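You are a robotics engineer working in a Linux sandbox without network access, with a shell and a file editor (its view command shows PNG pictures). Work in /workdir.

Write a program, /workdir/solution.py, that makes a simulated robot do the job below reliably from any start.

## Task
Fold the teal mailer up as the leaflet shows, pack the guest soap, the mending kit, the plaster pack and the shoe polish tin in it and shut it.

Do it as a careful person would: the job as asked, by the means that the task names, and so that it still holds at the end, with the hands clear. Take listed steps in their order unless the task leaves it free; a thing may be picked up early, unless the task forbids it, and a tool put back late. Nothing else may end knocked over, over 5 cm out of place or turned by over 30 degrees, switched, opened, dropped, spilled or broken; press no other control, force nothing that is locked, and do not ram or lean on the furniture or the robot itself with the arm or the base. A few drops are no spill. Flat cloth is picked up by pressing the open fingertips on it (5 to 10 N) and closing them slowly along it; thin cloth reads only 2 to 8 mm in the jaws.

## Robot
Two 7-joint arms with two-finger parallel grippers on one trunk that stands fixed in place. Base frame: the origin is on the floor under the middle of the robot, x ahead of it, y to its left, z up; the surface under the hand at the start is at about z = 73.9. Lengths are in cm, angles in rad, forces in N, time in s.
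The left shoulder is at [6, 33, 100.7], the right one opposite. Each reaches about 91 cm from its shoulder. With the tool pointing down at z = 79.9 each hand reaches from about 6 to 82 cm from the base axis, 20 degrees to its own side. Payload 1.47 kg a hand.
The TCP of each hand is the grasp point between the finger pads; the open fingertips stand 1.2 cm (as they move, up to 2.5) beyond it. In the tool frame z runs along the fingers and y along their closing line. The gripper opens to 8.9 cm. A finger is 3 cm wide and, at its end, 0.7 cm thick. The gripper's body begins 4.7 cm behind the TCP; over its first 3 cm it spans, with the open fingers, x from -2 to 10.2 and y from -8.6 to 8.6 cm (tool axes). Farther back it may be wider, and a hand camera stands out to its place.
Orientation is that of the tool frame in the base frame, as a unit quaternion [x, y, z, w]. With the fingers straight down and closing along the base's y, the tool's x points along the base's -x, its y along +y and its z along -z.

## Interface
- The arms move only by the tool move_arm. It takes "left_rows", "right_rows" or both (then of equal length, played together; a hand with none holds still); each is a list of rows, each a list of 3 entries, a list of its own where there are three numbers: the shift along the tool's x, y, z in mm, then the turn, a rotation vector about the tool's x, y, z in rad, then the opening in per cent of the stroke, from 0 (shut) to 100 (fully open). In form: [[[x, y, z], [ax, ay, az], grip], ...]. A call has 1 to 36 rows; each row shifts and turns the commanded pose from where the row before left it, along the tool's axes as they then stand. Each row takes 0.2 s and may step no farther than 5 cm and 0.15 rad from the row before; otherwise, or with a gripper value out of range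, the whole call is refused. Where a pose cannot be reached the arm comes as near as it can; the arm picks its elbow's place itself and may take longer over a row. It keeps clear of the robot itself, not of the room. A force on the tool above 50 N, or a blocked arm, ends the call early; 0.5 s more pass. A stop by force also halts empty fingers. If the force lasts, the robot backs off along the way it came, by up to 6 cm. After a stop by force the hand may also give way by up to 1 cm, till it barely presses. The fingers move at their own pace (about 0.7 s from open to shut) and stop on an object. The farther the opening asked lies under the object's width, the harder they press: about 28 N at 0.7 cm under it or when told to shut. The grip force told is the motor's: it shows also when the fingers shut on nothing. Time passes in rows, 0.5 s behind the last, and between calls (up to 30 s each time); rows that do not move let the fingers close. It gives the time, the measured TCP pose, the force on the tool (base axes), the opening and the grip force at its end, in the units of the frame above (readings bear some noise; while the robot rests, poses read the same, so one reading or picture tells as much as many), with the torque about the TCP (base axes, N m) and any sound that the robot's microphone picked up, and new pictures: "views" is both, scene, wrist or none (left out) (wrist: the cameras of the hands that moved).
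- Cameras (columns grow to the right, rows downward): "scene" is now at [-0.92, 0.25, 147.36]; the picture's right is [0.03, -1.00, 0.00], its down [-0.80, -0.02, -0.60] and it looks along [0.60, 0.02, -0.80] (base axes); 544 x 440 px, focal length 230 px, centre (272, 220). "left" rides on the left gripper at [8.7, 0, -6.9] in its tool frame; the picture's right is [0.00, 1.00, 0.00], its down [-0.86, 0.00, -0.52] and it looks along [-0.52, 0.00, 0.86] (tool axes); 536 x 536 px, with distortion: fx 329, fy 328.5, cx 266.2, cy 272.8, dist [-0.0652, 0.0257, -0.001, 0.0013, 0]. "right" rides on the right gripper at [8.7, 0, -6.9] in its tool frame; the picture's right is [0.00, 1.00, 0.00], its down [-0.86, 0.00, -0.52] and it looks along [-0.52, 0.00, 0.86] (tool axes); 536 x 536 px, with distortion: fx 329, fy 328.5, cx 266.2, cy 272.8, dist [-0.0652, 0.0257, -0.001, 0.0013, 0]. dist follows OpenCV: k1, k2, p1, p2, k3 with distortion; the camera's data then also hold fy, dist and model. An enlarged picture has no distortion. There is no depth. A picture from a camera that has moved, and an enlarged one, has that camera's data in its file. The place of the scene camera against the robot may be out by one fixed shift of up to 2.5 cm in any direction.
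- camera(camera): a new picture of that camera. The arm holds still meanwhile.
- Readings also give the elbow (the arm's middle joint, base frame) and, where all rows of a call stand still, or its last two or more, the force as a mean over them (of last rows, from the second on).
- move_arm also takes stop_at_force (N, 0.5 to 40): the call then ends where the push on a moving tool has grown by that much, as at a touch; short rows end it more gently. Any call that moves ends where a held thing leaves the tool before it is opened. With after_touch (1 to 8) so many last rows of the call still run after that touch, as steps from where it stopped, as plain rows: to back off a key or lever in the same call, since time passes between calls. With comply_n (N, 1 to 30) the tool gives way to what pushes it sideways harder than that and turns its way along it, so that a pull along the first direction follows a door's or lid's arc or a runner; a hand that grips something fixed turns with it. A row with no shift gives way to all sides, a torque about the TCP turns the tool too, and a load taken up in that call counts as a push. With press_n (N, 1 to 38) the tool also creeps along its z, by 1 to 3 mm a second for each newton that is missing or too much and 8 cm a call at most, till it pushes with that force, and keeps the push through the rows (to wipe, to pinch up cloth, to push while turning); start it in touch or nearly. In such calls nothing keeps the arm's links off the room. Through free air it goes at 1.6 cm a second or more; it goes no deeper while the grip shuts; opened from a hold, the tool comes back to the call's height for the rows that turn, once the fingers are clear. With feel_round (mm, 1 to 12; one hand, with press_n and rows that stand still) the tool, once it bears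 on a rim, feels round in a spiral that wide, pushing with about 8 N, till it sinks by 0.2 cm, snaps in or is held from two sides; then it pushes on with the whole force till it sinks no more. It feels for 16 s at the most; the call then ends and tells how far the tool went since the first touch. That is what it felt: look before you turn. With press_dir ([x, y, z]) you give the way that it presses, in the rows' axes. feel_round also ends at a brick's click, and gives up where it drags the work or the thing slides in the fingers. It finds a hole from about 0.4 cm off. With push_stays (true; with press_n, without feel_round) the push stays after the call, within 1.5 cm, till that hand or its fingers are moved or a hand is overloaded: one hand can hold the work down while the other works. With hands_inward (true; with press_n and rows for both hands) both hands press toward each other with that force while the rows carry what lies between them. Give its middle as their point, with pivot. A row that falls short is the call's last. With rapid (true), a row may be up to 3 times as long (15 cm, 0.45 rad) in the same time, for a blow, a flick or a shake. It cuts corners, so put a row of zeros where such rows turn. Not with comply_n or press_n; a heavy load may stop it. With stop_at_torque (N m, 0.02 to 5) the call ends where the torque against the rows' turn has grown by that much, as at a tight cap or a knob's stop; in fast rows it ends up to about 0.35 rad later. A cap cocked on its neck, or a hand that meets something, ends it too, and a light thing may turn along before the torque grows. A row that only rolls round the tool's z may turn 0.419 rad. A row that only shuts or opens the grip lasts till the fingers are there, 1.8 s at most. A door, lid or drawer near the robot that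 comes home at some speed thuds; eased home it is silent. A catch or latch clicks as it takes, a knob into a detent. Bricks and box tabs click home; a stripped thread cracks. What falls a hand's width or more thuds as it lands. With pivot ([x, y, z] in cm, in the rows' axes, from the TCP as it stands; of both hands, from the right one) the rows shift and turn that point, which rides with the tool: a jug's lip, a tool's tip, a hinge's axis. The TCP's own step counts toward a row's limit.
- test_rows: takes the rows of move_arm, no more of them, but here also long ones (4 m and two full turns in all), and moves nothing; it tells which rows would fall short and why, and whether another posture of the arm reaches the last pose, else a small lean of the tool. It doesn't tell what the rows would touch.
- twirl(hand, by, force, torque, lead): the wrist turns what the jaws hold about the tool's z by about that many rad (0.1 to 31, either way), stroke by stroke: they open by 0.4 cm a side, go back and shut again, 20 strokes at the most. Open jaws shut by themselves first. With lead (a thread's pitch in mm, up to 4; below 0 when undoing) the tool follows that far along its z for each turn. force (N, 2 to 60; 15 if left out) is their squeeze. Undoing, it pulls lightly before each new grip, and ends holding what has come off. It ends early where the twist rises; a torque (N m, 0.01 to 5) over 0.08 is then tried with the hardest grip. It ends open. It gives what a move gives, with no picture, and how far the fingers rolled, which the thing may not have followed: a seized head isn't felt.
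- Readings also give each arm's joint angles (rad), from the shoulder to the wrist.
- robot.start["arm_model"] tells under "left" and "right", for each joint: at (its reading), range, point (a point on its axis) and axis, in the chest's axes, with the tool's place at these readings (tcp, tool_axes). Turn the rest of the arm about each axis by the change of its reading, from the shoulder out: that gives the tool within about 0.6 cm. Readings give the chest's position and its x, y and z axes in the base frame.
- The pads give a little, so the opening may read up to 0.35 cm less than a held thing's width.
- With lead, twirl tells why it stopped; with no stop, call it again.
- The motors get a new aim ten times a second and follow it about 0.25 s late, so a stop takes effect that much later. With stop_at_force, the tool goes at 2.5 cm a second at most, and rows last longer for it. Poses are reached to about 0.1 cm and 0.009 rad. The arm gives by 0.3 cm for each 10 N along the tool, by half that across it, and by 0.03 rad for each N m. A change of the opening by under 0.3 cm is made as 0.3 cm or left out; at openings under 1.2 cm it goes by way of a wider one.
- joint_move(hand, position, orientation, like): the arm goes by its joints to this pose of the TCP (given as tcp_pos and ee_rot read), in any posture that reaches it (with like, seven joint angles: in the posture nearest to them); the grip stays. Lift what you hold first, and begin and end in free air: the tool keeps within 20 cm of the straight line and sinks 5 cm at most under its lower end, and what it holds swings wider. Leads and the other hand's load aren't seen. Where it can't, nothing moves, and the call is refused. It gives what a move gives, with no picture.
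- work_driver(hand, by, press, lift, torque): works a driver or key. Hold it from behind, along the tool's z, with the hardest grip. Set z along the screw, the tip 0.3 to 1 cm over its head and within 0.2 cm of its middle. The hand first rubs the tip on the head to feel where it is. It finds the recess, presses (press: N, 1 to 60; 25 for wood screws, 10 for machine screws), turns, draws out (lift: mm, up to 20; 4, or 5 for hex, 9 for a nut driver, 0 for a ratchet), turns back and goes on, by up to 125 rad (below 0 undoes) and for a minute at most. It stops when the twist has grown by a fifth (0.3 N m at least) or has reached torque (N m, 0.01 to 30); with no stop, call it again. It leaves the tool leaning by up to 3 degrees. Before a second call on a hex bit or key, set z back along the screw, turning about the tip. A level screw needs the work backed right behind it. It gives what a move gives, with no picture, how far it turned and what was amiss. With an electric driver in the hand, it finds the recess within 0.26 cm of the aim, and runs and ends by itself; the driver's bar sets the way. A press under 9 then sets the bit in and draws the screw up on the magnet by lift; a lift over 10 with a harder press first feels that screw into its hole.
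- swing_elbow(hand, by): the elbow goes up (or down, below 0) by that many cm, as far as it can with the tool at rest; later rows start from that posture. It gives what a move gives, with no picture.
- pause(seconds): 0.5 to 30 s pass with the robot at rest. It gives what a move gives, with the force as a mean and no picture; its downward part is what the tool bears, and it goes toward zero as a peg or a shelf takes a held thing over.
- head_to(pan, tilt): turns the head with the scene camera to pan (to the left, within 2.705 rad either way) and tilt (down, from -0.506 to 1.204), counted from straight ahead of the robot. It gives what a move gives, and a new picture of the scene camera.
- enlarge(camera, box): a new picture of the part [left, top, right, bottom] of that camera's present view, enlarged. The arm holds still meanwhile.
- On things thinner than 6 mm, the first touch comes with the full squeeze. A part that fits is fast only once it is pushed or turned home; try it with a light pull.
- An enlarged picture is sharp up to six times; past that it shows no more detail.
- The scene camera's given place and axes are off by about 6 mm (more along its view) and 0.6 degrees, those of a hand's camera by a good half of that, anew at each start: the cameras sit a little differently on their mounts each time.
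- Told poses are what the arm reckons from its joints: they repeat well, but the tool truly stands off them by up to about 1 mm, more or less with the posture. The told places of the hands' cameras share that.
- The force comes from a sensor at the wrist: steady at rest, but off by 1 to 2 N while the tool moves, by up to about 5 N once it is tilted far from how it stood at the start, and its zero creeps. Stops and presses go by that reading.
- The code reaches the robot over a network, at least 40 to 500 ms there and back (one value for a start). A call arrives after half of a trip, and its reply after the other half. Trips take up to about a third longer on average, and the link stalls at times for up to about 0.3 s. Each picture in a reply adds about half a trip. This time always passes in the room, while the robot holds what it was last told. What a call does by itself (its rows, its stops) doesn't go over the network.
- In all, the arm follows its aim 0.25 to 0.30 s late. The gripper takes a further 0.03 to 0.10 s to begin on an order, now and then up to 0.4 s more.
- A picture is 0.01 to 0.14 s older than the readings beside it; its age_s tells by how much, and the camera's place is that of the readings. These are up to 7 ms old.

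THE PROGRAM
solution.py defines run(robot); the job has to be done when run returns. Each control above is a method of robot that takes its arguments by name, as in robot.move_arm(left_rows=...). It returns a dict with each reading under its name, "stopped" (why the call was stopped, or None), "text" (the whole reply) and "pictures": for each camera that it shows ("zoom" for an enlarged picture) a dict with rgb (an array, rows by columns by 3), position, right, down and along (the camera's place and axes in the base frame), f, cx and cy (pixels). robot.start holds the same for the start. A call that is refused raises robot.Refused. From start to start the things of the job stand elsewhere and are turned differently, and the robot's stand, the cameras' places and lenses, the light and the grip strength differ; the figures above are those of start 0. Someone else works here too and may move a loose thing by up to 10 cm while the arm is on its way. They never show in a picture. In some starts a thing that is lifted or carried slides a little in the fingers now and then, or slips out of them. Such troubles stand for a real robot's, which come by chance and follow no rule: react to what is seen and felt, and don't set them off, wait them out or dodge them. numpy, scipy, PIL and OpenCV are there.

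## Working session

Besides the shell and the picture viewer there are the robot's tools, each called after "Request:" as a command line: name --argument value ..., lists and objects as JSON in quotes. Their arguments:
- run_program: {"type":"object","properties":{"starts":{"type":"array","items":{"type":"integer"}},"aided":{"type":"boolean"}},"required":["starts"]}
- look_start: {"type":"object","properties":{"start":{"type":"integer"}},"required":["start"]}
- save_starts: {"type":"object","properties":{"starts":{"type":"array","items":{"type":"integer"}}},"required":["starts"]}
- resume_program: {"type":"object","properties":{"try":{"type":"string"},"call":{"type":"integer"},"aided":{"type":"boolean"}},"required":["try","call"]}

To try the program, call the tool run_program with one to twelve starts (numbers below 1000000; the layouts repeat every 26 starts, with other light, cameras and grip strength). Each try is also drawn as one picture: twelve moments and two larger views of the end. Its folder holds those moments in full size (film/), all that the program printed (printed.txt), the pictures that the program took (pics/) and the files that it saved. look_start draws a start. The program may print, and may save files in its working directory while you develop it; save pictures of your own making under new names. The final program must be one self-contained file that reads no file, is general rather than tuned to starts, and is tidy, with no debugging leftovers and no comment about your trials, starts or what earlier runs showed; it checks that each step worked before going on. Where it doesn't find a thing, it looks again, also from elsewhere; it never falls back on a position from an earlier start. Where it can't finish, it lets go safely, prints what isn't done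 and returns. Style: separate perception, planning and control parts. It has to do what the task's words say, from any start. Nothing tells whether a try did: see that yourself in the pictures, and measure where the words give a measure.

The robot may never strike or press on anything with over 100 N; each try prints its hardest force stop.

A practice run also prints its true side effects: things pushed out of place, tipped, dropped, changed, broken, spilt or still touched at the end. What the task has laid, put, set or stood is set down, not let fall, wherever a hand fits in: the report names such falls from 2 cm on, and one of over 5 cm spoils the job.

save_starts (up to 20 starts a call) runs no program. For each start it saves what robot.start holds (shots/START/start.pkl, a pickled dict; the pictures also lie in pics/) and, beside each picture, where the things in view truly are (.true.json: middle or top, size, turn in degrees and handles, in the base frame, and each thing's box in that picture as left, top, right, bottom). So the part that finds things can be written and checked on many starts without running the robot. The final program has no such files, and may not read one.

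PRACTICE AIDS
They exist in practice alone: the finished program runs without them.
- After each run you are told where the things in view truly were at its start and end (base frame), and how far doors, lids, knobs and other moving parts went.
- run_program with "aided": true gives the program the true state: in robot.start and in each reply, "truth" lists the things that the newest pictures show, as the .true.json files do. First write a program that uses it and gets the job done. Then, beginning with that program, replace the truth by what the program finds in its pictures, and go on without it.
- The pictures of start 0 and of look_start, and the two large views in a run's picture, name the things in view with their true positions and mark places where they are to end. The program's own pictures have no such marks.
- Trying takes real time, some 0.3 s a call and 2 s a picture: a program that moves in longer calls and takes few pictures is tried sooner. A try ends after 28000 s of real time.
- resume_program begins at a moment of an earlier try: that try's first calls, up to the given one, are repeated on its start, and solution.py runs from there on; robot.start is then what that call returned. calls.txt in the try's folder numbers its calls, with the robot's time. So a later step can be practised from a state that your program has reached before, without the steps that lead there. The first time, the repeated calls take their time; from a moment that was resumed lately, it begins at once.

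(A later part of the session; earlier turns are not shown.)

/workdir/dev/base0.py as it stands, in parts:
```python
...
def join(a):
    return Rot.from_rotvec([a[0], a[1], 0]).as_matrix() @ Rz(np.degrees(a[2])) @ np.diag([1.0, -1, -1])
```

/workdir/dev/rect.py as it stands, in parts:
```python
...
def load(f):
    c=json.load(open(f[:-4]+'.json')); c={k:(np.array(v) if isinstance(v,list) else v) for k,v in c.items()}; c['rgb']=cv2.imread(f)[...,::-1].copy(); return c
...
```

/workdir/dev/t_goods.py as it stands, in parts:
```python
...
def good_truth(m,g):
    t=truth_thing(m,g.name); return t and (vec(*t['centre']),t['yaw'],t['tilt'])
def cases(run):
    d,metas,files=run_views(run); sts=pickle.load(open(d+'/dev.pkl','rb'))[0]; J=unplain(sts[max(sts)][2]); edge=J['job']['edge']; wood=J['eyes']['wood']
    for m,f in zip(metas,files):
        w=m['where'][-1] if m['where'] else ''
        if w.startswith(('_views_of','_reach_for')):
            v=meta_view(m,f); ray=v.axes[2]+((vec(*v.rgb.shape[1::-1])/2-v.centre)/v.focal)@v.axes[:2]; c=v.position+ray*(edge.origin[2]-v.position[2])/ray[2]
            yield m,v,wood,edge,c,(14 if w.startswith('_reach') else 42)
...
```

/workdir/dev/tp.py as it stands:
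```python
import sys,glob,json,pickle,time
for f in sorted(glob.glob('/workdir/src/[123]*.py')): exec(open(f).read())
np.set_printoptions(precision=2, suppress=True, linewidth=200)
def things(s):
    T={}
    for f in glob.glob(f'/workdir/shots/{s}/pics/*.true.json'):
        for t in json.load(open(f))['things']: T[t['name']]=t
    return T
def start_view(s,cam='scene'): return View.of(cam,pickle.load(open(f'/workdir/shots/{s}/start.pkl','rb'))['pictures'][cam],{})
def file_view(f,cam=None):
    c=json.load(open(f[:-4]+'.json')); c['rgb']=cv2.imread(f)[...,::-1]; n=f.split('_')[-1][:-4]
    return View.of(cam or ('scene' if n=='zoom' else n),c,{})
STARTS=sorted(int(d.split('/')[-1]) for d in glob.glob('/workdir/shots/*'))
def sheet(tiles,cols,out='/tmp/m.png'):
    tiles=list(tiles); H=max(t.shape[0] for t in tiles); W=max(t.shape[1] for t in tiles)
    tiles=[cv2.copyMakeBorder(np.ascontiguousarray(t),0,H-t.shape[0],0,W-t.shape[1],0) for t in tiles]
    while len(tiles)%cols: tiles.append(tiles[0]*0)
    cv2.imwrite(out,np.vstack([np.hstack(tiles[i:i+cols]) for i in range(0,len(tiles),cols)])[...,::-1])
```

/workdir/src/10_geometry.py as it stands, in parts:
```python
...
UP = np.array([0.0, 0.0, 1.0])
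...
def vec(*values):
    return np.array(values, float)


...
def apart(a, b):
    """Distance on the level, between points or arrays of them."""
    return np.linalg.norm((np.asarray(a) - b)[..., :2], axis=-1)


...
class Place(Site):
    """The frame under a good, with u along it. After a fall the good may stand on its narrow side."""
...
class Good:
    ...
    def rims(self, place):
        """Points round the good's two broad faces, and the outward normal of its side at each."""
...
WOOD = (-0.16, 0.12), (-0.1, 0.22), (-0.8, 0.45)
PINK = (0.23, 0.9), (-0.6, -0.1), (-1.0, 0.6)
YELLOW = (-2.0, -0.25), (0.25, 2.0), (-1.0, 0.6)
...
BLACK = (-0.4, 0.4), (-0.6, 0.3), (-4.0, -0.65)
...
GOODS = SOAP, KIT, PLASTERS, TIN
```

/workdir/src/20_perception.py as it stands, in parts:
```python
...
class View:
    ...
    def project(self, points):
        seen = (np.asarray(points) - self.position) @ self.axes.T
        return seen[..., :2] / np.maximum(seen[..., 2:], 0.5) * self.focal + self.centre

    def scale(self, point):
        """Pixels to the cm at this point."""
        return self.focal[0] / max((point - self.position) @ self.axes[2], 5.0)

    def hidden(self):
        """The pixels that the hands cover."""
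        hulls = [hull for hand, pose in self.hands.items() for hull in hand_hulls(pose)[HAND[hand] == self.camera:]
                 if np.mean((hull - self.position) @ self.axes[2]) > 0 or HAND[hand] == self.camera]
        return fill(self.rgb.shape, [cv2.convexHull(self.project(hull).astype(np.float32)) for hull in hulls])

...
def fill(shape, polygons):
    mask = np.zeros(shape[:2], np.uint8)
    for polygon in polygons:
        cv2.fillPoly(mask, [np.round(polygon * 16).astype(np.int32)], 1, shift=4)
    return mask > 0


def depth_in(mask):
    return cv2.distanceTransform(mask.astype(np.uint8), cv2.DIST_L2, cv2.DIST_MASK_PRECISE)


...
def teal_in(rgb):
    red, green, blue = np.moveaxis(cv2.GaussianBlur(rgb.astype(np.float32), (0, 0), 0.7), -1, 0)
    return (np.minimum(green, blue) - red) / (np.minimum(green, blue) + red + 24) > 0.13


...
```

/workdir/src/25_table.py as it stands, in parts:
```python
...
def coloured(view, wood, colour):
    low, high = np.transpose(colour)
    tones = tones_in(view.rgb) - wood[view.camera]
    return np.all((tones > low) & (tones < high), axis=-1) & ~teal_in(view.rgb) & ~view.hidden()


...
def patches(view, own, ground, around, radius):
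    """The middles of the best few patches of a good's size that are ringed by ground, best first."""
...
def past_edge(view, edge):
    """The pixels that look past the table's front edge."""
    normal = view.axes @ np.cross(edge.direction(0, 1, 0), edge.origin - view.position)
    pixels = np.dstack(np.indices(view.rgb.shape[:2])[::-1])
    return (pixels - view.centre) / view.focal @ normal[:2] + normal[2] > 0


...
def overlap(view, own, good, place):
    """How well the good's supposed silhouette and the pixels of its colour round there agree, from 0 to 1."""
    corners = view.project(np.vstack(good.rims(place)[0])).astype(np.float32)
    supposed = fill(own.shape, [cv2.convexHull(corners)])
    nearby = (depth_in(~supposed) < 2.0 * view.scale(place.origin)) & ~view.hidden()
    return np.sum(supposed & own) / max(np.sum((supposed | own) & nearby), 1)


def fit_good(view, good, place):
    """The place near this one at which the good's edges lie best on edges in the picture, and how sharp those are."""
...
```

```bash
cd /workdir && ls dev && cat dev/build.py dev/ed.py dev/pics.py
```

```text
base0.py
build.py
chg.py
devlib.py
ed.py
joints.py
kin.py
locks.py
mont.py
off.py
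pics.py
rect.py
search.py
t
t_cal.py
t_cands.py
t_edge.py
t_fits.py
t_flaps.py
t_goods.py
tops.py
tp.py
tr.sh
"""python3 dev/build.py final | dev [last=N] [from=RUNDIR:STEP] [ex=file]"""
import sys,glob,pickle,zlib,base64,py_compile
o=dict(a.split('=') for a in sys.argv[2:]); s=''.join(open(f).read() for f in sorted(glob.glob('/workdir/src/*.py')))
if sys.argv[1]=='dev':
    s+=open('/workdir/dev/devlib.py').read()
    if 'last' in o: s+=f"LAST = {o['last']}\n"
    if 'from' in o:
        d,k=o['from'].split(':'); st=pickle.load(open(f'/workdir/runs/{d}/dev.pkl','rb'))[0][int(k)]
        s+=f"RESUME = {base64.b64encode(zlib.compress(pickle.dumps(st)))!r}\n"; print('resume',d,'call',st[1])
    if 'ex' in o: s+=open(o['ex']).read()
open('/workdir/solution.py','w').write(s); py_compile.compile('/workdir/solution.py',doraise=True); print(s.count('\n'),'lines')
import glob
def sub(old, new, count=1):
    hits=[f for f in sorted(glob.glob('/workdir/src/*.py')) if old in open(f).read()]
    n=sum(open(f).read().count(old) for f in hits)
    assert n>=1 and (count is None or n==count), (n, old[:70])
    for f in hits: s=open(f).read(); open(f,'w').write(s.replace(old,new))
def redef(name, new):
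    """replace a whole def (function or method)"""
    import re
    for f in sorted(glob.glob('/workdir/src/*.py')):
        s=open(f).read(); m=re.search(r'^( *)def '+name+r'\(',s,re.M)
        if not m: continue
        e=re.compile(r'\n+(?= {0,%d}\S)|\n*\Z'%len(m[1])).search(s,m.end())
        open(f,'w').write(s[:m.start()]+new.strip('\n')+s[e.start():] if new else s[:m.start()]+s[e.end():]); return
    raise KeyError(name)
"""exec: run_views(run) -> list of (meta, View) for the program's pictures"""
exec(open('/workdir/dev/tp.py').read())
for f in sorted(glob.glob('/workdir/src/[4-6]*.py')) + ['/workdir/dev/devlib.py']: exec(compile(open(f).read(), f, 'exec'))
np.set_printoptions(precision=2, suppress=True, linewidth=200)
def run_views(run):
    d = glob.glob(f'/workdir/runs/{run}*')[0]; metas = pickle.load(open(d + '/dev.pkl', 'rb'))[1]
    files = [f for f in sorted(glob.glob(d + '/pics/*.png')) if not f.split('/')[-1].startswith('000')]
    return d, metas, files[len(files) - len(metas):]
def meta_view(m, f):
    v = replace(file_view(f), hands=unplain(m['hands'])); return v.corrected(m['errors'][v.camera])
def truth_mailer(m):
    est = unplain(m['mailer']); return Mailer(truth_site(m, est.site.origin[2]), {**est.folds, **m['known']})
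def overlay(v, mailer, col=(255, 0, 0), im=None):
    im = v.rgb.copy() if im is None else im
    for f in mailer.faces(v.position): cv2.polylines(im, [np.int32(np.round(v.project(f) * 16))], True, col, 1, cv2.LINE_AA, 4)
    return im
def show(run, calls, cols=3, size=480, over=True):
    d, metas, files = run_views(run); tiles = []
    for m, f in zip(metas, files):
        if m['call'] in calls:
            v = meta_view(m, f); im = overlay(v, truth_mailer(m) if m['truth'] else unplain(m['mailer'])) if over else v.rgb.copy()
            if over: k = v.hidden(); im[k] = im[k] * 0.8 + np.uint8([50, 50, 0])
            s = size / max(im.shape[:2]); im = cv2.resize(im, None, fx=s, fy=s, interpolation=cv2.INTER_AREA); cv2.putText(im, str(m['call']), (3, 14), 0, .5, (255, 0, 0)); tiles.append(im)
    sheet(tiles, cols)
```

```bash
cd /workdir && cat dev/t_goods.py dev/t_cands.py dev/t dev/tr.sh; ls dev/*spy* dev/*main* 2>/dev/null; ls runs | tail -30 | tr '\n' ' '; nproc
```

```text
"""re-run every goods search of these runs: dev/t_goods.py RUN.."""
exec(open('/workdir/dev/pics.py').read())
def good_truth(m,g):
    t=truth_thing(m,g.name); return t and (vec(*t['centre']),t['yaw'],t['tilt'])
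def cases(run):
    d,metas,files=run_views(run); sts=pickle.load(open(d+'/dev.pkl','rb'))[0]; J=unplain(sts[max(sts)][2]); edge=J['job']['edge']; wood=J['eyes']['wood']
    for m,f in zip(metas,files):
        w=m['where'][-1] if m['where'] else ''
        if w.startswith(('_views_of','_reach_for')):
            v=meta_view(m,f); ray=v.axes[2]+((vec(*v.rgb.shape[1::-1])/2-v.centre)/v.focal)@v.axes[:2]; c=v.position+ray*(edge.origin[2]-v.position[2])/ray[2]
            yield m,v,wood,edge,c,(14 if w.startswith('_reach') else 42)
if __name__=='__main__' and len(sys.argv)>1:
  for run in sys.argv[1:]:
    out='';ok=0
    for m,v,wood,edge,c,r in cases(run):
        for g in GOODS:
            p=find_good(v,wood,edge,g,c,r); t=good_truth(m,g); vis=t and apart(t[0],c)<r-3 and np.all(abs(v.project(t[0])/v.rgb.shape[1::-1]-.5)<.43) and not v.sample(v.hidden()*1.,t[0][None])[0]
            if p and t and apart(p.origin,t[0])<(1 if r>14 else .4) and p.standing==(45<t[2]<135) and (g.round or abs(wrap(p.yaw-t[1],180))<(12 if r>14 else 4)): ok+=1
            elif p: out+=f" {m['call']}{v.camera[0]}:{g.name[:2]} BAD{p.origin[:2].round(1)}y{p.yaw:.0f}{'S'*p.standing}"+(f"({t[0][:2]}y{t[1]:.0f}t{t[2]})" if t else '')
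            elif vis: out+=f" {m['call']}{v.camera[0]}:{g.name[:2]} miss"
    print(run,'ok',ok,out)
__name__='x'
exec(open('/workdir/dev/t_goods.py').read())
rows=[]
for run in sys.argv[1:]:
  for m,view,wood,edge,c,r in cases(run):
    for good in GOODS:
        t=good_truth(m,good); own, floor = np.zeros(view.rgb.shape[:2], bool), past_edge(view, edge)
        ground = coloured(view, wood, WOOD) | teal_in(view.rgb) | floor
        for ci,colour in enumerate(good.colours):
            own |= coloured(view, wood, colour) & ~floor
            for middle in patches(view, own, ground, c + UP * 1.4, r):
                shapes = (good, False), (good, True), (PLASTERS if good.round else TIN, False)
                fits = [fit_good(view, shape, Place(vec(*middle[:2], c[2]), 0.0, standing=standing)) for shape, standing in shapes]
                ov=[overlap(view, own, shape, place) for (shape, _), (place, _) in zip(shapes, fits)]
                ov2=[overlap(view, ~ground|own, shape, place) for (shape, _), (place, _) in zip(shapes, fits)]
                true=bool(t and apart(middle,t[0])<3)
                rows.append((good.name[:2],true,view.camera=='scene',ci,f"{run[-1]}:{m['call']}",np.round(vec(*ov)*100).astype(int).tolist(),np.round(vec(*ov2)*100).astype(int).tolist(),[int(f[1]*100) for f in fits]))
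pickle.dump(rows,open('/tmp/rows.pkl','wb'))
from itertools import groupby
for k,g in groupby(sorted(rows),key=lambda r:r[:4]):
    g=list(g); A=np.array([r[5]+r[6]+r[7] for r in g]); print(k,len(g),'min',A.min(0),'med',np.median(A,0).astype(int),'max',A.max(0))
#!/bin/bash
# dev/t RUN steps [field] : compact trace
/workdir/dev/tr.sh "$@" | sed -E 's/ s[0-9]+ (move|join|fit)/ /; s/ t[0-9]+ / /; s/F-?[01],-?[01],-?[01]w/w/g; s/:1([0-9]{3})/:\1/; s/ [lr](BE|FE|OUT|IN|TOP)=(8[7-9]|9[0-2])//g; s/ [lr]w0.00//g; s/the commanded.*//' | cut -c1-170
#!/bin/bash
# dev/tr.sh RUN 'step regex' [field 1=forces+folds 2=joints 3=goods]
f=$(ls -d /workdir/runs/$1*/ | head -1)trace.txt
if [ -z "$2" ]; then grep '^==' $f | cut -c4-190; else grep -E "^[0-9]+ s($2) " $f | grep -vE " (enla|came) " | awk -F' ## ' -v k=${3:-1} '{ if (k==1) print substr($1,1,190); else { split($1,a," "); print a[1],a[4],$k } }'; fi
022_start0 023_start0 024_start0 025_start0 026_start0 027_start0 028_start0 029_start0 031_start24 032_start11 032_start4 032_start6 032_start9 033_start1 033_start2 033_start3 034_start1 034_start5 035_start1 035_start5 036_start5 037_start5 038_start1 038_start2 038_start5 038_start9 039_start2 040_start1 040_start5 040_start9 2
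```

```bash
cd /workdir && cat dev/devlib.py dev/tp.py
```

```text
# ---------------- dev only ----------------
import time as _time, os as _os, pickle as _pickle
np.set_printoptions(precision=1, suppress=True, linewidth=200)
OFFLINE = False
_NAMES = {'front wall': 'front', 'back wall': 'back', 'lid': 'lid', 'tuck flap': 'tuck'}
_SHORT = {'front': 'F', 'back': 'B', 'lid': 'LID', 'tuck': 'TUCK', 'floor': 'FL'}
for _s, _n in ((LEFT, 'left'), (RIGHT, 'right')):
    for _a, _b, _c in (('inner wall', 'inner', 'IN'), ('wall top', 'top', 'TOP'), ('outer wall', 'outer', 'OUT'), ('front ear', 'front ear', 'FE'), ('back ear', 'back ear', 'BE'), ('lid wing', 'wing', 'W')):
        _NAMES[_n + ' ' + _a] = (_b, _s); _SHORT[_b, _s] = _n[0] + _c
def truth_folds(r):
    return {_NAMES[t['name'][12:]]: t['now'] for t in r.get('truth') or [] if 'now' in t and t['name'][12:] in _NAMES}
def fold_str(f):
    return ' '.join(sorted(f"{_SHORT[k]}={v:.0f}" for k, v in f.items() if abs(v) >= 1.5))
def truth_thing(r, name):
    return next((t for t in r.get('truth') or [] if t['name'] == name), None)
def truth_line(r):
    m = truth_thing(r, 'teal mailer')
    return (f"M{m['centre']}y{m['yaw'] + 90:.0f}t{m['tilt']} ".replace(', ', ',') if m else '') + fold_str(truth_folds(r))
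def truth_site(r, z=None):
    m = truth_thing(r, 'teal mailer')
    return Site(vec(m['centre'][0], m['centre'][1], m['foot_top_z'][0] if z is None else z), wrap(m['yaw'] + 90))
def extra_text(r):
    return [l[:110] for l in r['text'].split('\n') if not l.startswith(('time_s', 'left_', 'right_', 'chest', 'head', 'stops so far', 'left joints', 'right joints'))]
import sys as _sys, base64 as _b64, zlib as _zlib, traceback as _tb, dataclasses as _dc
def plain(x):
    if _dc.is_dataclass(x): return ('@', type(x).__name__, [plain(getattr(x, f.name)) for f in _dc.fields(x)])
    if isinstance(x, dict): return ('@', 'dict', [(plain(k), plain(v)) for k, v in x.items()])
    return x
def unplain(x):
    if isinstance(x, tuple) and len(x) == 3 and isinstance(x[0], str) and x[0] == '@':
        return {unplain(k): unplain(v) for k, v in x[2]} if x[1] == 'dict' else globals()[x[1]](*map(unplain, x[2]))
    return x
class Spy:
    """counts calls, writes trace.txt and the data of each picture"""
    def __init__(s, robot): s.r = robot; s.start = robot.start; s.Refused = robot.Refused; s.n = 0; s.out = open('trace.txt', 'w'); s.pics = []; s.job = None; s.step = 0; s.last = robot.start; s.known = {}
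    def __getattr__(s, name):
        def call(**k):
            where = [f'{f.name}:{f.lineno}' for f in _tb.extract_stack() if hasattr(Job, f.name)]
            r = getattr(s.r, name)(**k); s.n += 1; s.last = r; s.known.update(truth_folds(r))
            line = f"{s.n} s{s.step} {name[:4]} {where[-1] if where else ''} t{r.get('time_s', 0):.0f} "
            if 'left_force' in r and name not in ('camera', 'enlarge'):
                line += ' '.join(f"{n[0]}F{','.join(f'{x:.0f}' for x in r[n + '_force'])}w{r[n + '_gripper_width']:.2f}" for n in ('left', 'right')).replace('-0,', '0,').replace('-0w', '0w') + ' '
            line += truth_line(r) + ' ' + ' '.join(extra_text(r) if name not in ('camera', 'enlarge') else [])
            if 'left_force' in r: line += ' ## ' + ' '.join(str(np.round(r[n + '_joint angles'], 1).tolist()) + str(r[n + '_tcp_pos']) + f"g{r[n + '_grip_force']:.0f}" for n in ('left', 'right')).replace(', ', ',')
            line += ' ## ' + ' '.join(f"{g.name[:2]}{t['centre']}y{t['yaw']:.0f}t{t['tilt']}".replace(', ', ',') for g in GOODS for t in [truth_thing(r, g.name)] if t)
            s.out.write(line + '\n'); s.out.flush()
            for cam, p in (r.get('pictures') or {}).items():
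                j = s.job
                s.pics.append(dict(call=s.n, step=s.step, where=where, camera='scene' if cam == 'zoom' else cam, hands=plain({h: j.arms.measured(h) for h in HAND}), errors=dict(j.eyes.errors), wood=dict(j.eyes.wood), mailer=plain(j.mailer), truth=r.get('truth'), known=dict(s.known)))
            return r
        return call
def job_state(job):
    return plain({'job': {k: v for k, v in vars(job).items() if k not in ('arms', 'eyes')}, 'eyes': {'errors': job.eyes.errors, 'wood': job.eyes.wood}})
RESUME = None; LAST = 99; AFTER = None
def run(robot):
    global SPY
    SPY = spy = Spy(robot); job = spy.job = Job(spy); first = 0; states = {}
    if RESUME:
        first, spy.n, st = _pickle.loads(_zlib.decompress(_b64.b64decode(RESUME))); st = unplain(st)
        vars(job).update(st['job']); vars(job.eyes).update(st['eyes']); job.eyes.scene()
    try:
        for i, (name, step, *sts) in enumerate(steps_of(job)):
            if i < first: continue
            spy.step = i; states[i] = (i, spy.n, job_state(job))
            if i > LAST: break
            ok = job.attempt(step, *sts) if hasattr(job, 'attempt') else step() or True
            m = job.mailer
            if m: spy.out.write(f"== {i} {name}: {m.site.origin[:2]} y{m.site.yaw:.1f} {fold_str({k: v for k, v in m.folds.items() if v != 90 and v != 88})} | {truth_line(spy.last)}\n")
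            if AFTER: AFTER(job, i)
            if not ok: print('GAVE UP', i, name); break
        else: print('finished')
    except Setback as e: print('SETBACK', spy.step, e)
    finally: _pickle.dump((states, spy.pics), open('dev.pkl', 'wb')); spy.out.flush()
_fit_mailer = fit_mailer; SPY = None
def fit_mailer(views, guess, creases=()):
    t = _time.time(); m, match = _fit_mailer(views, guess, creases)
    if SPY and (match > 0.8 or not creases):
        t0 = truth_thing(SPY.last, 'teal mailer')
        off = f"d{m.site.origin[0] - t0['centre'][0]:.1f},{m.site.origin[1] - t0['centre'][1]:.1f},{wrap(m.site.yaw - t0['yaw'] - 90):.0f}" if t0 else f'{m.site.origin[:2]}y{m.site.yaw:.0f}'
        SPY.out.write(f"{SPY.n} s{SPY.step} fit{len(views)} m{match:.2f} {off} " + ' '.join(f"{_SHORT[c]}={m.folds[c]:.0f}({SPY.known.get(c, 0):.0f})" for c in creases) + f" {_time.time() - t:.1f}s\n")
    return m, match
import sys,glob,json,pickle,time
for f in sorted(glob.glob('/workdir/src/[123]*.py')): exec(open(f).read())
np.set_printoptions(precision=2, suppress=True, linewidth=200)
def things(s):
    T={}
    for f in glob.glob(f'/workdir/shots/{s}/pics/*.true.json'):
        for t in json.load(open(f))['things']: T[t['name']]=t
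    return T
def start_view(s,cam='scene'): return View.of(cam,pickle.load(open(f'/workdir/shots/{s}/start.pkl','rb'))['pictures'][cam],{})
def file_view(f,cam=None):
    c=json.load(open(f[:-4]+'.json')); c['rgb']=cv2.imread(f)[...,::-1]; n=f.split('_')[-1][:-4]
    return View.of(cam or ('scene' if n=='zoom' else n),c,{})
STARTS=sorted(int(d.split('/')[-1]) for d in glob.glob('/workdir/shots/*'))
def sheet(tiles,cols,out='/tmp/m.png'):
    tiles=list(tiles); H=max(t.shape[0] for t in tiles); W=max(t.shape[1] for t in tiles)
    tiles=[cv2.copyMakeBorder(np.ascontiguousarray(t),0,H-t.shape[0],0,W-t.shape[1],0) for t in tiles]
    while len(tiles)%cols: tiles.append(tiles[0]*0)
    cv2.imwrite(out,np.vstack([np.hstack(tiles[i:i+cols]) for i in range(0,len(tiles),cols)])[...,::-1])
```

```bash
cd /workdir && cat > /tmp/crops.py <<'E'
__name__='x'
exec(open('/workdir/dev/t_goods.py').read())
tiles={g.name:[] for g in GOODS}
for run in sys.argv[1:]:
  cnt={}
  for m,view,wood,edge,c,r in cases(run):
    for g in GOODS:
        t=good_truth(m,g)
        if t and apart(t[0],c)<r-3 and np.all(abs(view.project(t[0])/view.rgb.shape[1::-1]-.5)<.43):
            k=(g.name,view.camera=='scene'); cnt[k]=cnt.get(k,0)+1
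            if cnt[k]>1: continue
            p=view.project(t[0]); s=view.scale(t[0])*6
            M=np.array([[48/s,0,48-p[0]*48/s],[0,48/s,48-p[1]*48/s]])
            tiles[g.name].append(cv2.warpAffine(view.rgb,M,(96,96)))
n=max(map(len,tiles.values()))
sheet([t for g in tiles.values() for t in g+[g[0]*0]*(n-len(g))],n)
E
python3 /tmp/crops.py 040_start9 038_start1 038_start2 037_start5 033_start3; head -c 600 runs/040_start9/calls.txt; ls runs/040_start9
```

```text
1 1.4 s move_arm
2 5.1 s joint_move
3 9.2 s joint_move
4 10.2 s move_arm
5 10.4 s camera
6 13.2 s move_arm
7 16.1 s move_arm
8 17.0 s move_arm
9 18.9 s move_arm
10 19.1 s camera
11 24.4 s move_arm
12 24.6 s camera
13 28.6 s move_arm
14 32.7 s move_arm
15 32.9 s camera
16 38.2 s move_arm
17 38.4 s camera
18 43.2 s move_arm
19 46.9 s joint_move
20 47.1 s enlarge
21 48.7 s enlarge
22 51.2 s enlarge
23 53.5 s move_arm
24 53.7 s camera
25 57.1 s move_arm
26 57.3 s camera
27 62.1 s move_arm
28 62.3 s camera
29 68.1 s move_arm
30 68.3 s camera
31 72.0 s move_arm
32 72.2 s camera
33 74.4 s move_arm
34calls.txt
dev.pkl
film
film.png
pics
printed.txt
solution.py
trace.txt
```

View /tmp/m.png

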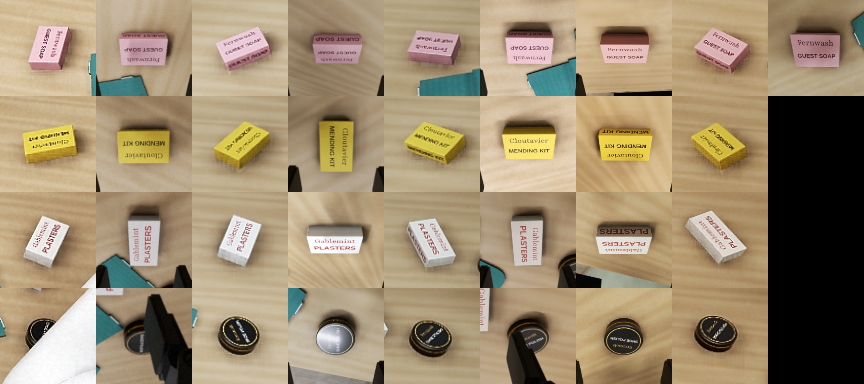

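```bash
cd /workdir && cat > /tmp/c2.py <<'E'
__name__='x'
exec(open('/workdir/dev/t_goods.py').read())
rows=[]
RED=(0.3,2.0),(-0.6,0.2),(-1.5,0.6)
MARK={'gu':PINK,'me':YELLOW,'pl':RED,'sh':BLACK}
for run in sys.argv[1:]:
  for m,view,wood,edge,c,r in cases(run):
    for good in GOODS[2:]:
        t=good_truth(m,good); own, floor = np.zeros(view.rgb.shape[:2], bool), past_edge(view, edge)
        ground = coloured(view, wood, WOOD) | teal_in(view.rgb) | floor
        mark=coloured(view,wood,MARK[good.name[:2]])
        for ci,colour in enumerate(good.colours):
            own |= coloured(view, wood, colour) & ~floor
            for middle in patches(view, own, ground, c + UP * 1.4, r):
                place,sh=fit_good(view, good, Place(vec(*middle[:2], c[2]), 0.0))
                sil=fill(own.shape,[cv2.convexHull(view.project(np.vstack(good.rims(place)[0])).astype(np.float32))])
                true=bool(t and apart(middle,t[0])<3)
                rows.append((good.name[:2],true,view.camera=='scene',ci,f"{run[-1]}:{m['call']}",[int(100*x) for x in (overlap(view,own,good,place),overlap(view,own|mark,good,place),overlap(view,own|~ground,good,place),mark[sil].mean() if sil.any() else 0,sh)]))
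from itertools import groupby
for k,g in groupby(sorted(rows),key=lambda r:r[:4]):
    g=list(g); A=np.array([r[5] for r in g]); print(k,len(g),'min',A.min(0),'med',np.median(A,0).astype(int),'max',A.max(0))
pickle.dump(rows,open('/tmp/rows2.pkl','wb'))
E
time python3 /tmp/c2.py 040_start9 040_start1 040_start5 038_start1 038_start2 038_start9 038_start5 037_start5 033_start3
```

```text
('pl', False, False, 0) 11 min [28 28 26  0 19] med [45 45 49  0 32] max [73 73 78  0 43]
('pl', False, True, 0) 32 min [17 17 21  0 24] med [45 45 44  0 51] max [72 72 79  0 71]
('pl', True, False, 0) 9 min [45 51 60  4 46] med [50 56 68  7 54] max [76 85 89 12 72]
('pl', True, True, 0) 14 min [83 85 90  0 50] med [85 87 93  1 69] max [91 91 94  3 83]
('sh', False, False, 0) 8 min [20 20 34 23 24] med [30 30 43 32 32] max [64 65 61 96 43]
('sh', False, False, 1) 27 min [22 22 36  0 23] med [50 50 57 13 35] max [64 64 74 78 45]
('sh', False, True, 0) 2 min [16 21 17 25 25] med [18 25 19 31 31] max [21 30 21 38 38]
('sh', False, True, 1) 58 min [24 22 24  0 23] med [43 43 50  0 45] max [64 64 70 15 71]
('sh', True, False, 0) 10 min [19 19 73 22 61] med [63 63 76 69 65] max [77 77 90 77 81]
('sh', True, False, 1) 10 min [68 68 73 22 61] med [74 74 76 69 65] max [82 82 90 77 81]
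('sh', True, True, 0) 6 min [70 70 79 70 99] med [72 72 80 72 99] max [ 75  75  82  75 103]
('sh', True, True, 1) 6 min [76 76 79 70 99] med [78 78 80 72 99] max [ 80  80  82  75 103]
real	0m32.409s
user	0m31.201s
sys	0m2.087s
```

```bash
cd /workdir && python3 - <<'E'
import pickle,numpy as np
from itertools import groupby
rows=pickle.load(open('/tmp/rows.pkl','rb'))
for k,g in groupby(sorted(rows),key=lambda r:r[:4]):
    if k[0] in('gu','me'):
        g=list(g); A=np.array([[r[5][0],r[6][0],r[7][0]] for r in g]); print(k,len(g),'min',A.min(0),'med',np.median(A,0).astype(int),'max',A.max(0))
rows=pickle.load(open('/tmp/rows2.pkl','rb'))
for r in sorted(rows):
    if not r[1] and r[5][1]>=55: print(r[0],'S' if r[2] else 'W',r[3],r[4],r[5],end=' | ')
E
```

```text
('gu', True, False, 0) 9 min [68 80 43] med [91 86 53] max [96 97 80]
('gu', True, True, 0) 17 min [76 65 52] med [88 95 60] max [ 93  98 114]
('me', True, False, 0) 5 min [87 86 45] med [96 91 53] max [97 96 62]
('me', True, True, 0) 17 min [51 53 55] med [93 94 60] max [94 96 73]
pl W 0 1:235 [73, 73, 78, 0, 31] | pl S 0 9:22 [71, 71, 72, 0, 71] | pl S 0 9:22 [72, 72, 79, 0, 71] | pl S 0 9:281 [55, 55, 44, 0, 42] | sh W 0 9:32 [64, 65, 61, 78, 24] | sh W 1 1:235 [63, 63, 63, 5, 24] | sh W 1 2:48 [60, 60, 62, 13, 35] | sh W 1 3:30 [55, 55, 67, 14, 35] | sh W 1 9:32 [62, 63, 61, 78, 24] | sh W 1 9:64 [64, 64, 59, 0, 35] | sh S 1 1:23 [63, 63, 63, 0, 44] | sh S 1 1:23 [63, 63, 63, 0, 44] | sh S 1 1:269 [62, 62, 62, 0, 39] | sh S 1 1:277 [61, 61, 61, 0, 39] | sh S 1 1:285 [61, 61, 61, 0, 39] | sh S 1 1:293 [61, 61, 61, 0, 39] | sh S 1 2:23 [61, 61, 61, 0, 46] | sh S 1 3:25 [59, 59, 59, 0, 47] | sh S 1 5:23 [59, 59, 59, 0, 43] | sh S 1 5:23 [60, 60, 60, 0, 43] | sh S 1 9:22 [61, 61, 61, 0, 46] | sh S 1 9:22 [61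, 61, 62, 0, 46] | sh S 1 9:22 [63, 63, 64, 1, 55] | sh S 1 9:22 [64, 64, 70, 1, 65] | sh S 1 9:39 [61, 61, 61, 0, 46] | sh S 1 9:52 [63, 63, 64, 4, 45] | 
```

```bash
cd /workdir && cat > /tmp/c2.py <<'E'
__name__='x'
exec(open('/workdir/dev/t_goods.py').read())
rows=[];tiles=[]
RED=(0.23,2.0),(-0.6,0.2),(-1.5,0.6)
MARK={'gu':PINK,'me':YELLOW,'pl':RED,'sh':BLACK}
def ov3(view, own, good, place):
    rims = view.project(good.rims(place)[0]).astype(np.float32)
    whole, top = (fill(own.shape, [cv2.convexHull(np.vstack(part))]) for part in (rims, rims[not place.standing:]))
    counted = (depth_in(~whole) < 2.0 * view.scale(place.origin)) & ~view.hidden() & (top | ~whole)
    return np.sum(top & own) / max(np.sum((top | own) & counted), 0.6*top.sum(), 1)
for run in sys.argv[1:]:
  for m,view,wood,edge,c,r in cases(run):
    for good in GOODS:
        t=good_truth(m,good); own, floor = np.zeros(view.rgb.shape[:2], bool), past_edge(view, edge)
        ground = coloured(view, wood, WOOD) | teal_in(view.rgb) | floor
        mark=coloured(view,wood,MARK[good.name[:2]])
        for ci,colour in enumerate(good.colours):
            own |= coloured(view, wood, colour) & ~floor
            for middle in patches(view, own, ground, c + UP * 1.4, r):
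                place,sh=fit_good(view, good, Place(vec(*middle[:2], c[2]), 0.0))
                sil=fill(own.shape,[cv2.convexHull(view.project(np.vstack(good.rims(place)[0])).astype(np.float32))])
                true=bool(t and apart(middle,t[0])<3)
                rows.append((good.name[:2],true,view.camera=='scene',ci,f"{run[-1]}:{m['call']}",[int(100*x) for x in (ov3(view,own,good,place),ov3(view,own|mark,good,place),mark[sil].mean() if sil.any() else 0,sh)]))
                if not true and rows[-1][5][1]>60 and len(tiles)<30:
                    p=view.project(middle); s=view.scale(middle)*8
                    im=cv2.warpAffine(view.rgb,np.array([[48/s,0,48-p[0]*48/s],[0,48/s,48-p[1]*48/s]]),(96,96)); cv2.putText(im,good.name[:2]+' '+' '.join(map(str,rows[-1][5][1:])),(1,10),0,.35,(255,0,0)); tiles.append(im)
from itertools import groupby
for k,g in groupby(sorted(rows),key=lambda r:r[:4]):
    g=list(g); A=np.array([r[5] for r in g]); print(k,len(g),'min',A.min(0),'med',np.median(A,0).astype(int),'max',A.max(0))
sheet(tiles,10)
E
time python3 /tmp/c2.py 040_start9 040_start1 040_start5 038_start1 038_start2 038_start9 038_start5 037_start5 033_start3
```

```text
('gu', True, False, 0) 10 min [90 90 67 43] med [95 95 91 53] max [96 96 95 80]
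('gu', True, True, 0) 15 min [90 90 76 53] med [94 94 87 60] max [ 97  97  93 114]
('me', True, False, 0) 5 min [92 92 86 45] med [96 96 95 53] max [97 97 97 62]
('me', True, True, 0) 15 min [44 44 50 55] med [96 96 91 62] max [98 98 94 73]
('pl', False, False, 0) 11 min [29 29  0 19] med [48 48  0 32] max [82 82  0 43]
('pl', False, True, 0) 32 min [13 13  0 24] med [49 49  0 51] max [74 74  0 71]
('pl', True, False, 0) 9 min [69 80  7 46] med [80 94 12 54] max [84 98 17 72]
('pl', True, True, 0) 14 min [85 95  3 50] med [89 98  6 69] max [93 98 10 83]
('sh', False, False, 0) 8 min [ 3  3 23 24] med [34 35 32 32] max [63 64 96 43]
('sh', False, False, 1) 27 min [22 22  0 23] med [47 47 13 35] max [63 63 78 45]
('sh', False, True, 0) 2 min [20 26 25 25] med [23 30 31 31] max [26 34 38 38]
('sh', False, True, 1) 58 min [29 23  0 23] med [47 47  0 45] max [69 69 15 71]
('sh', True, False, 0) 10 min [ 9  9 22 61] med [59 59 69 65] max [80 80 77 81]
('sh', True, False, 1) 10 min [66 66 22 61] med [73 73 69 65] max [86 86 77 81]
('sh', True, True, 0) 6 min [70 70 70 99] med [72 72 72 99] max [ 73  73  75 103]
('sh', True, True, 1) 6 min [77 77 70 99] med [79 79 72 99] max [ 80  80  75 103]
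real	0m50.378s
user	0m48.331s
sys	0m2.803s
```

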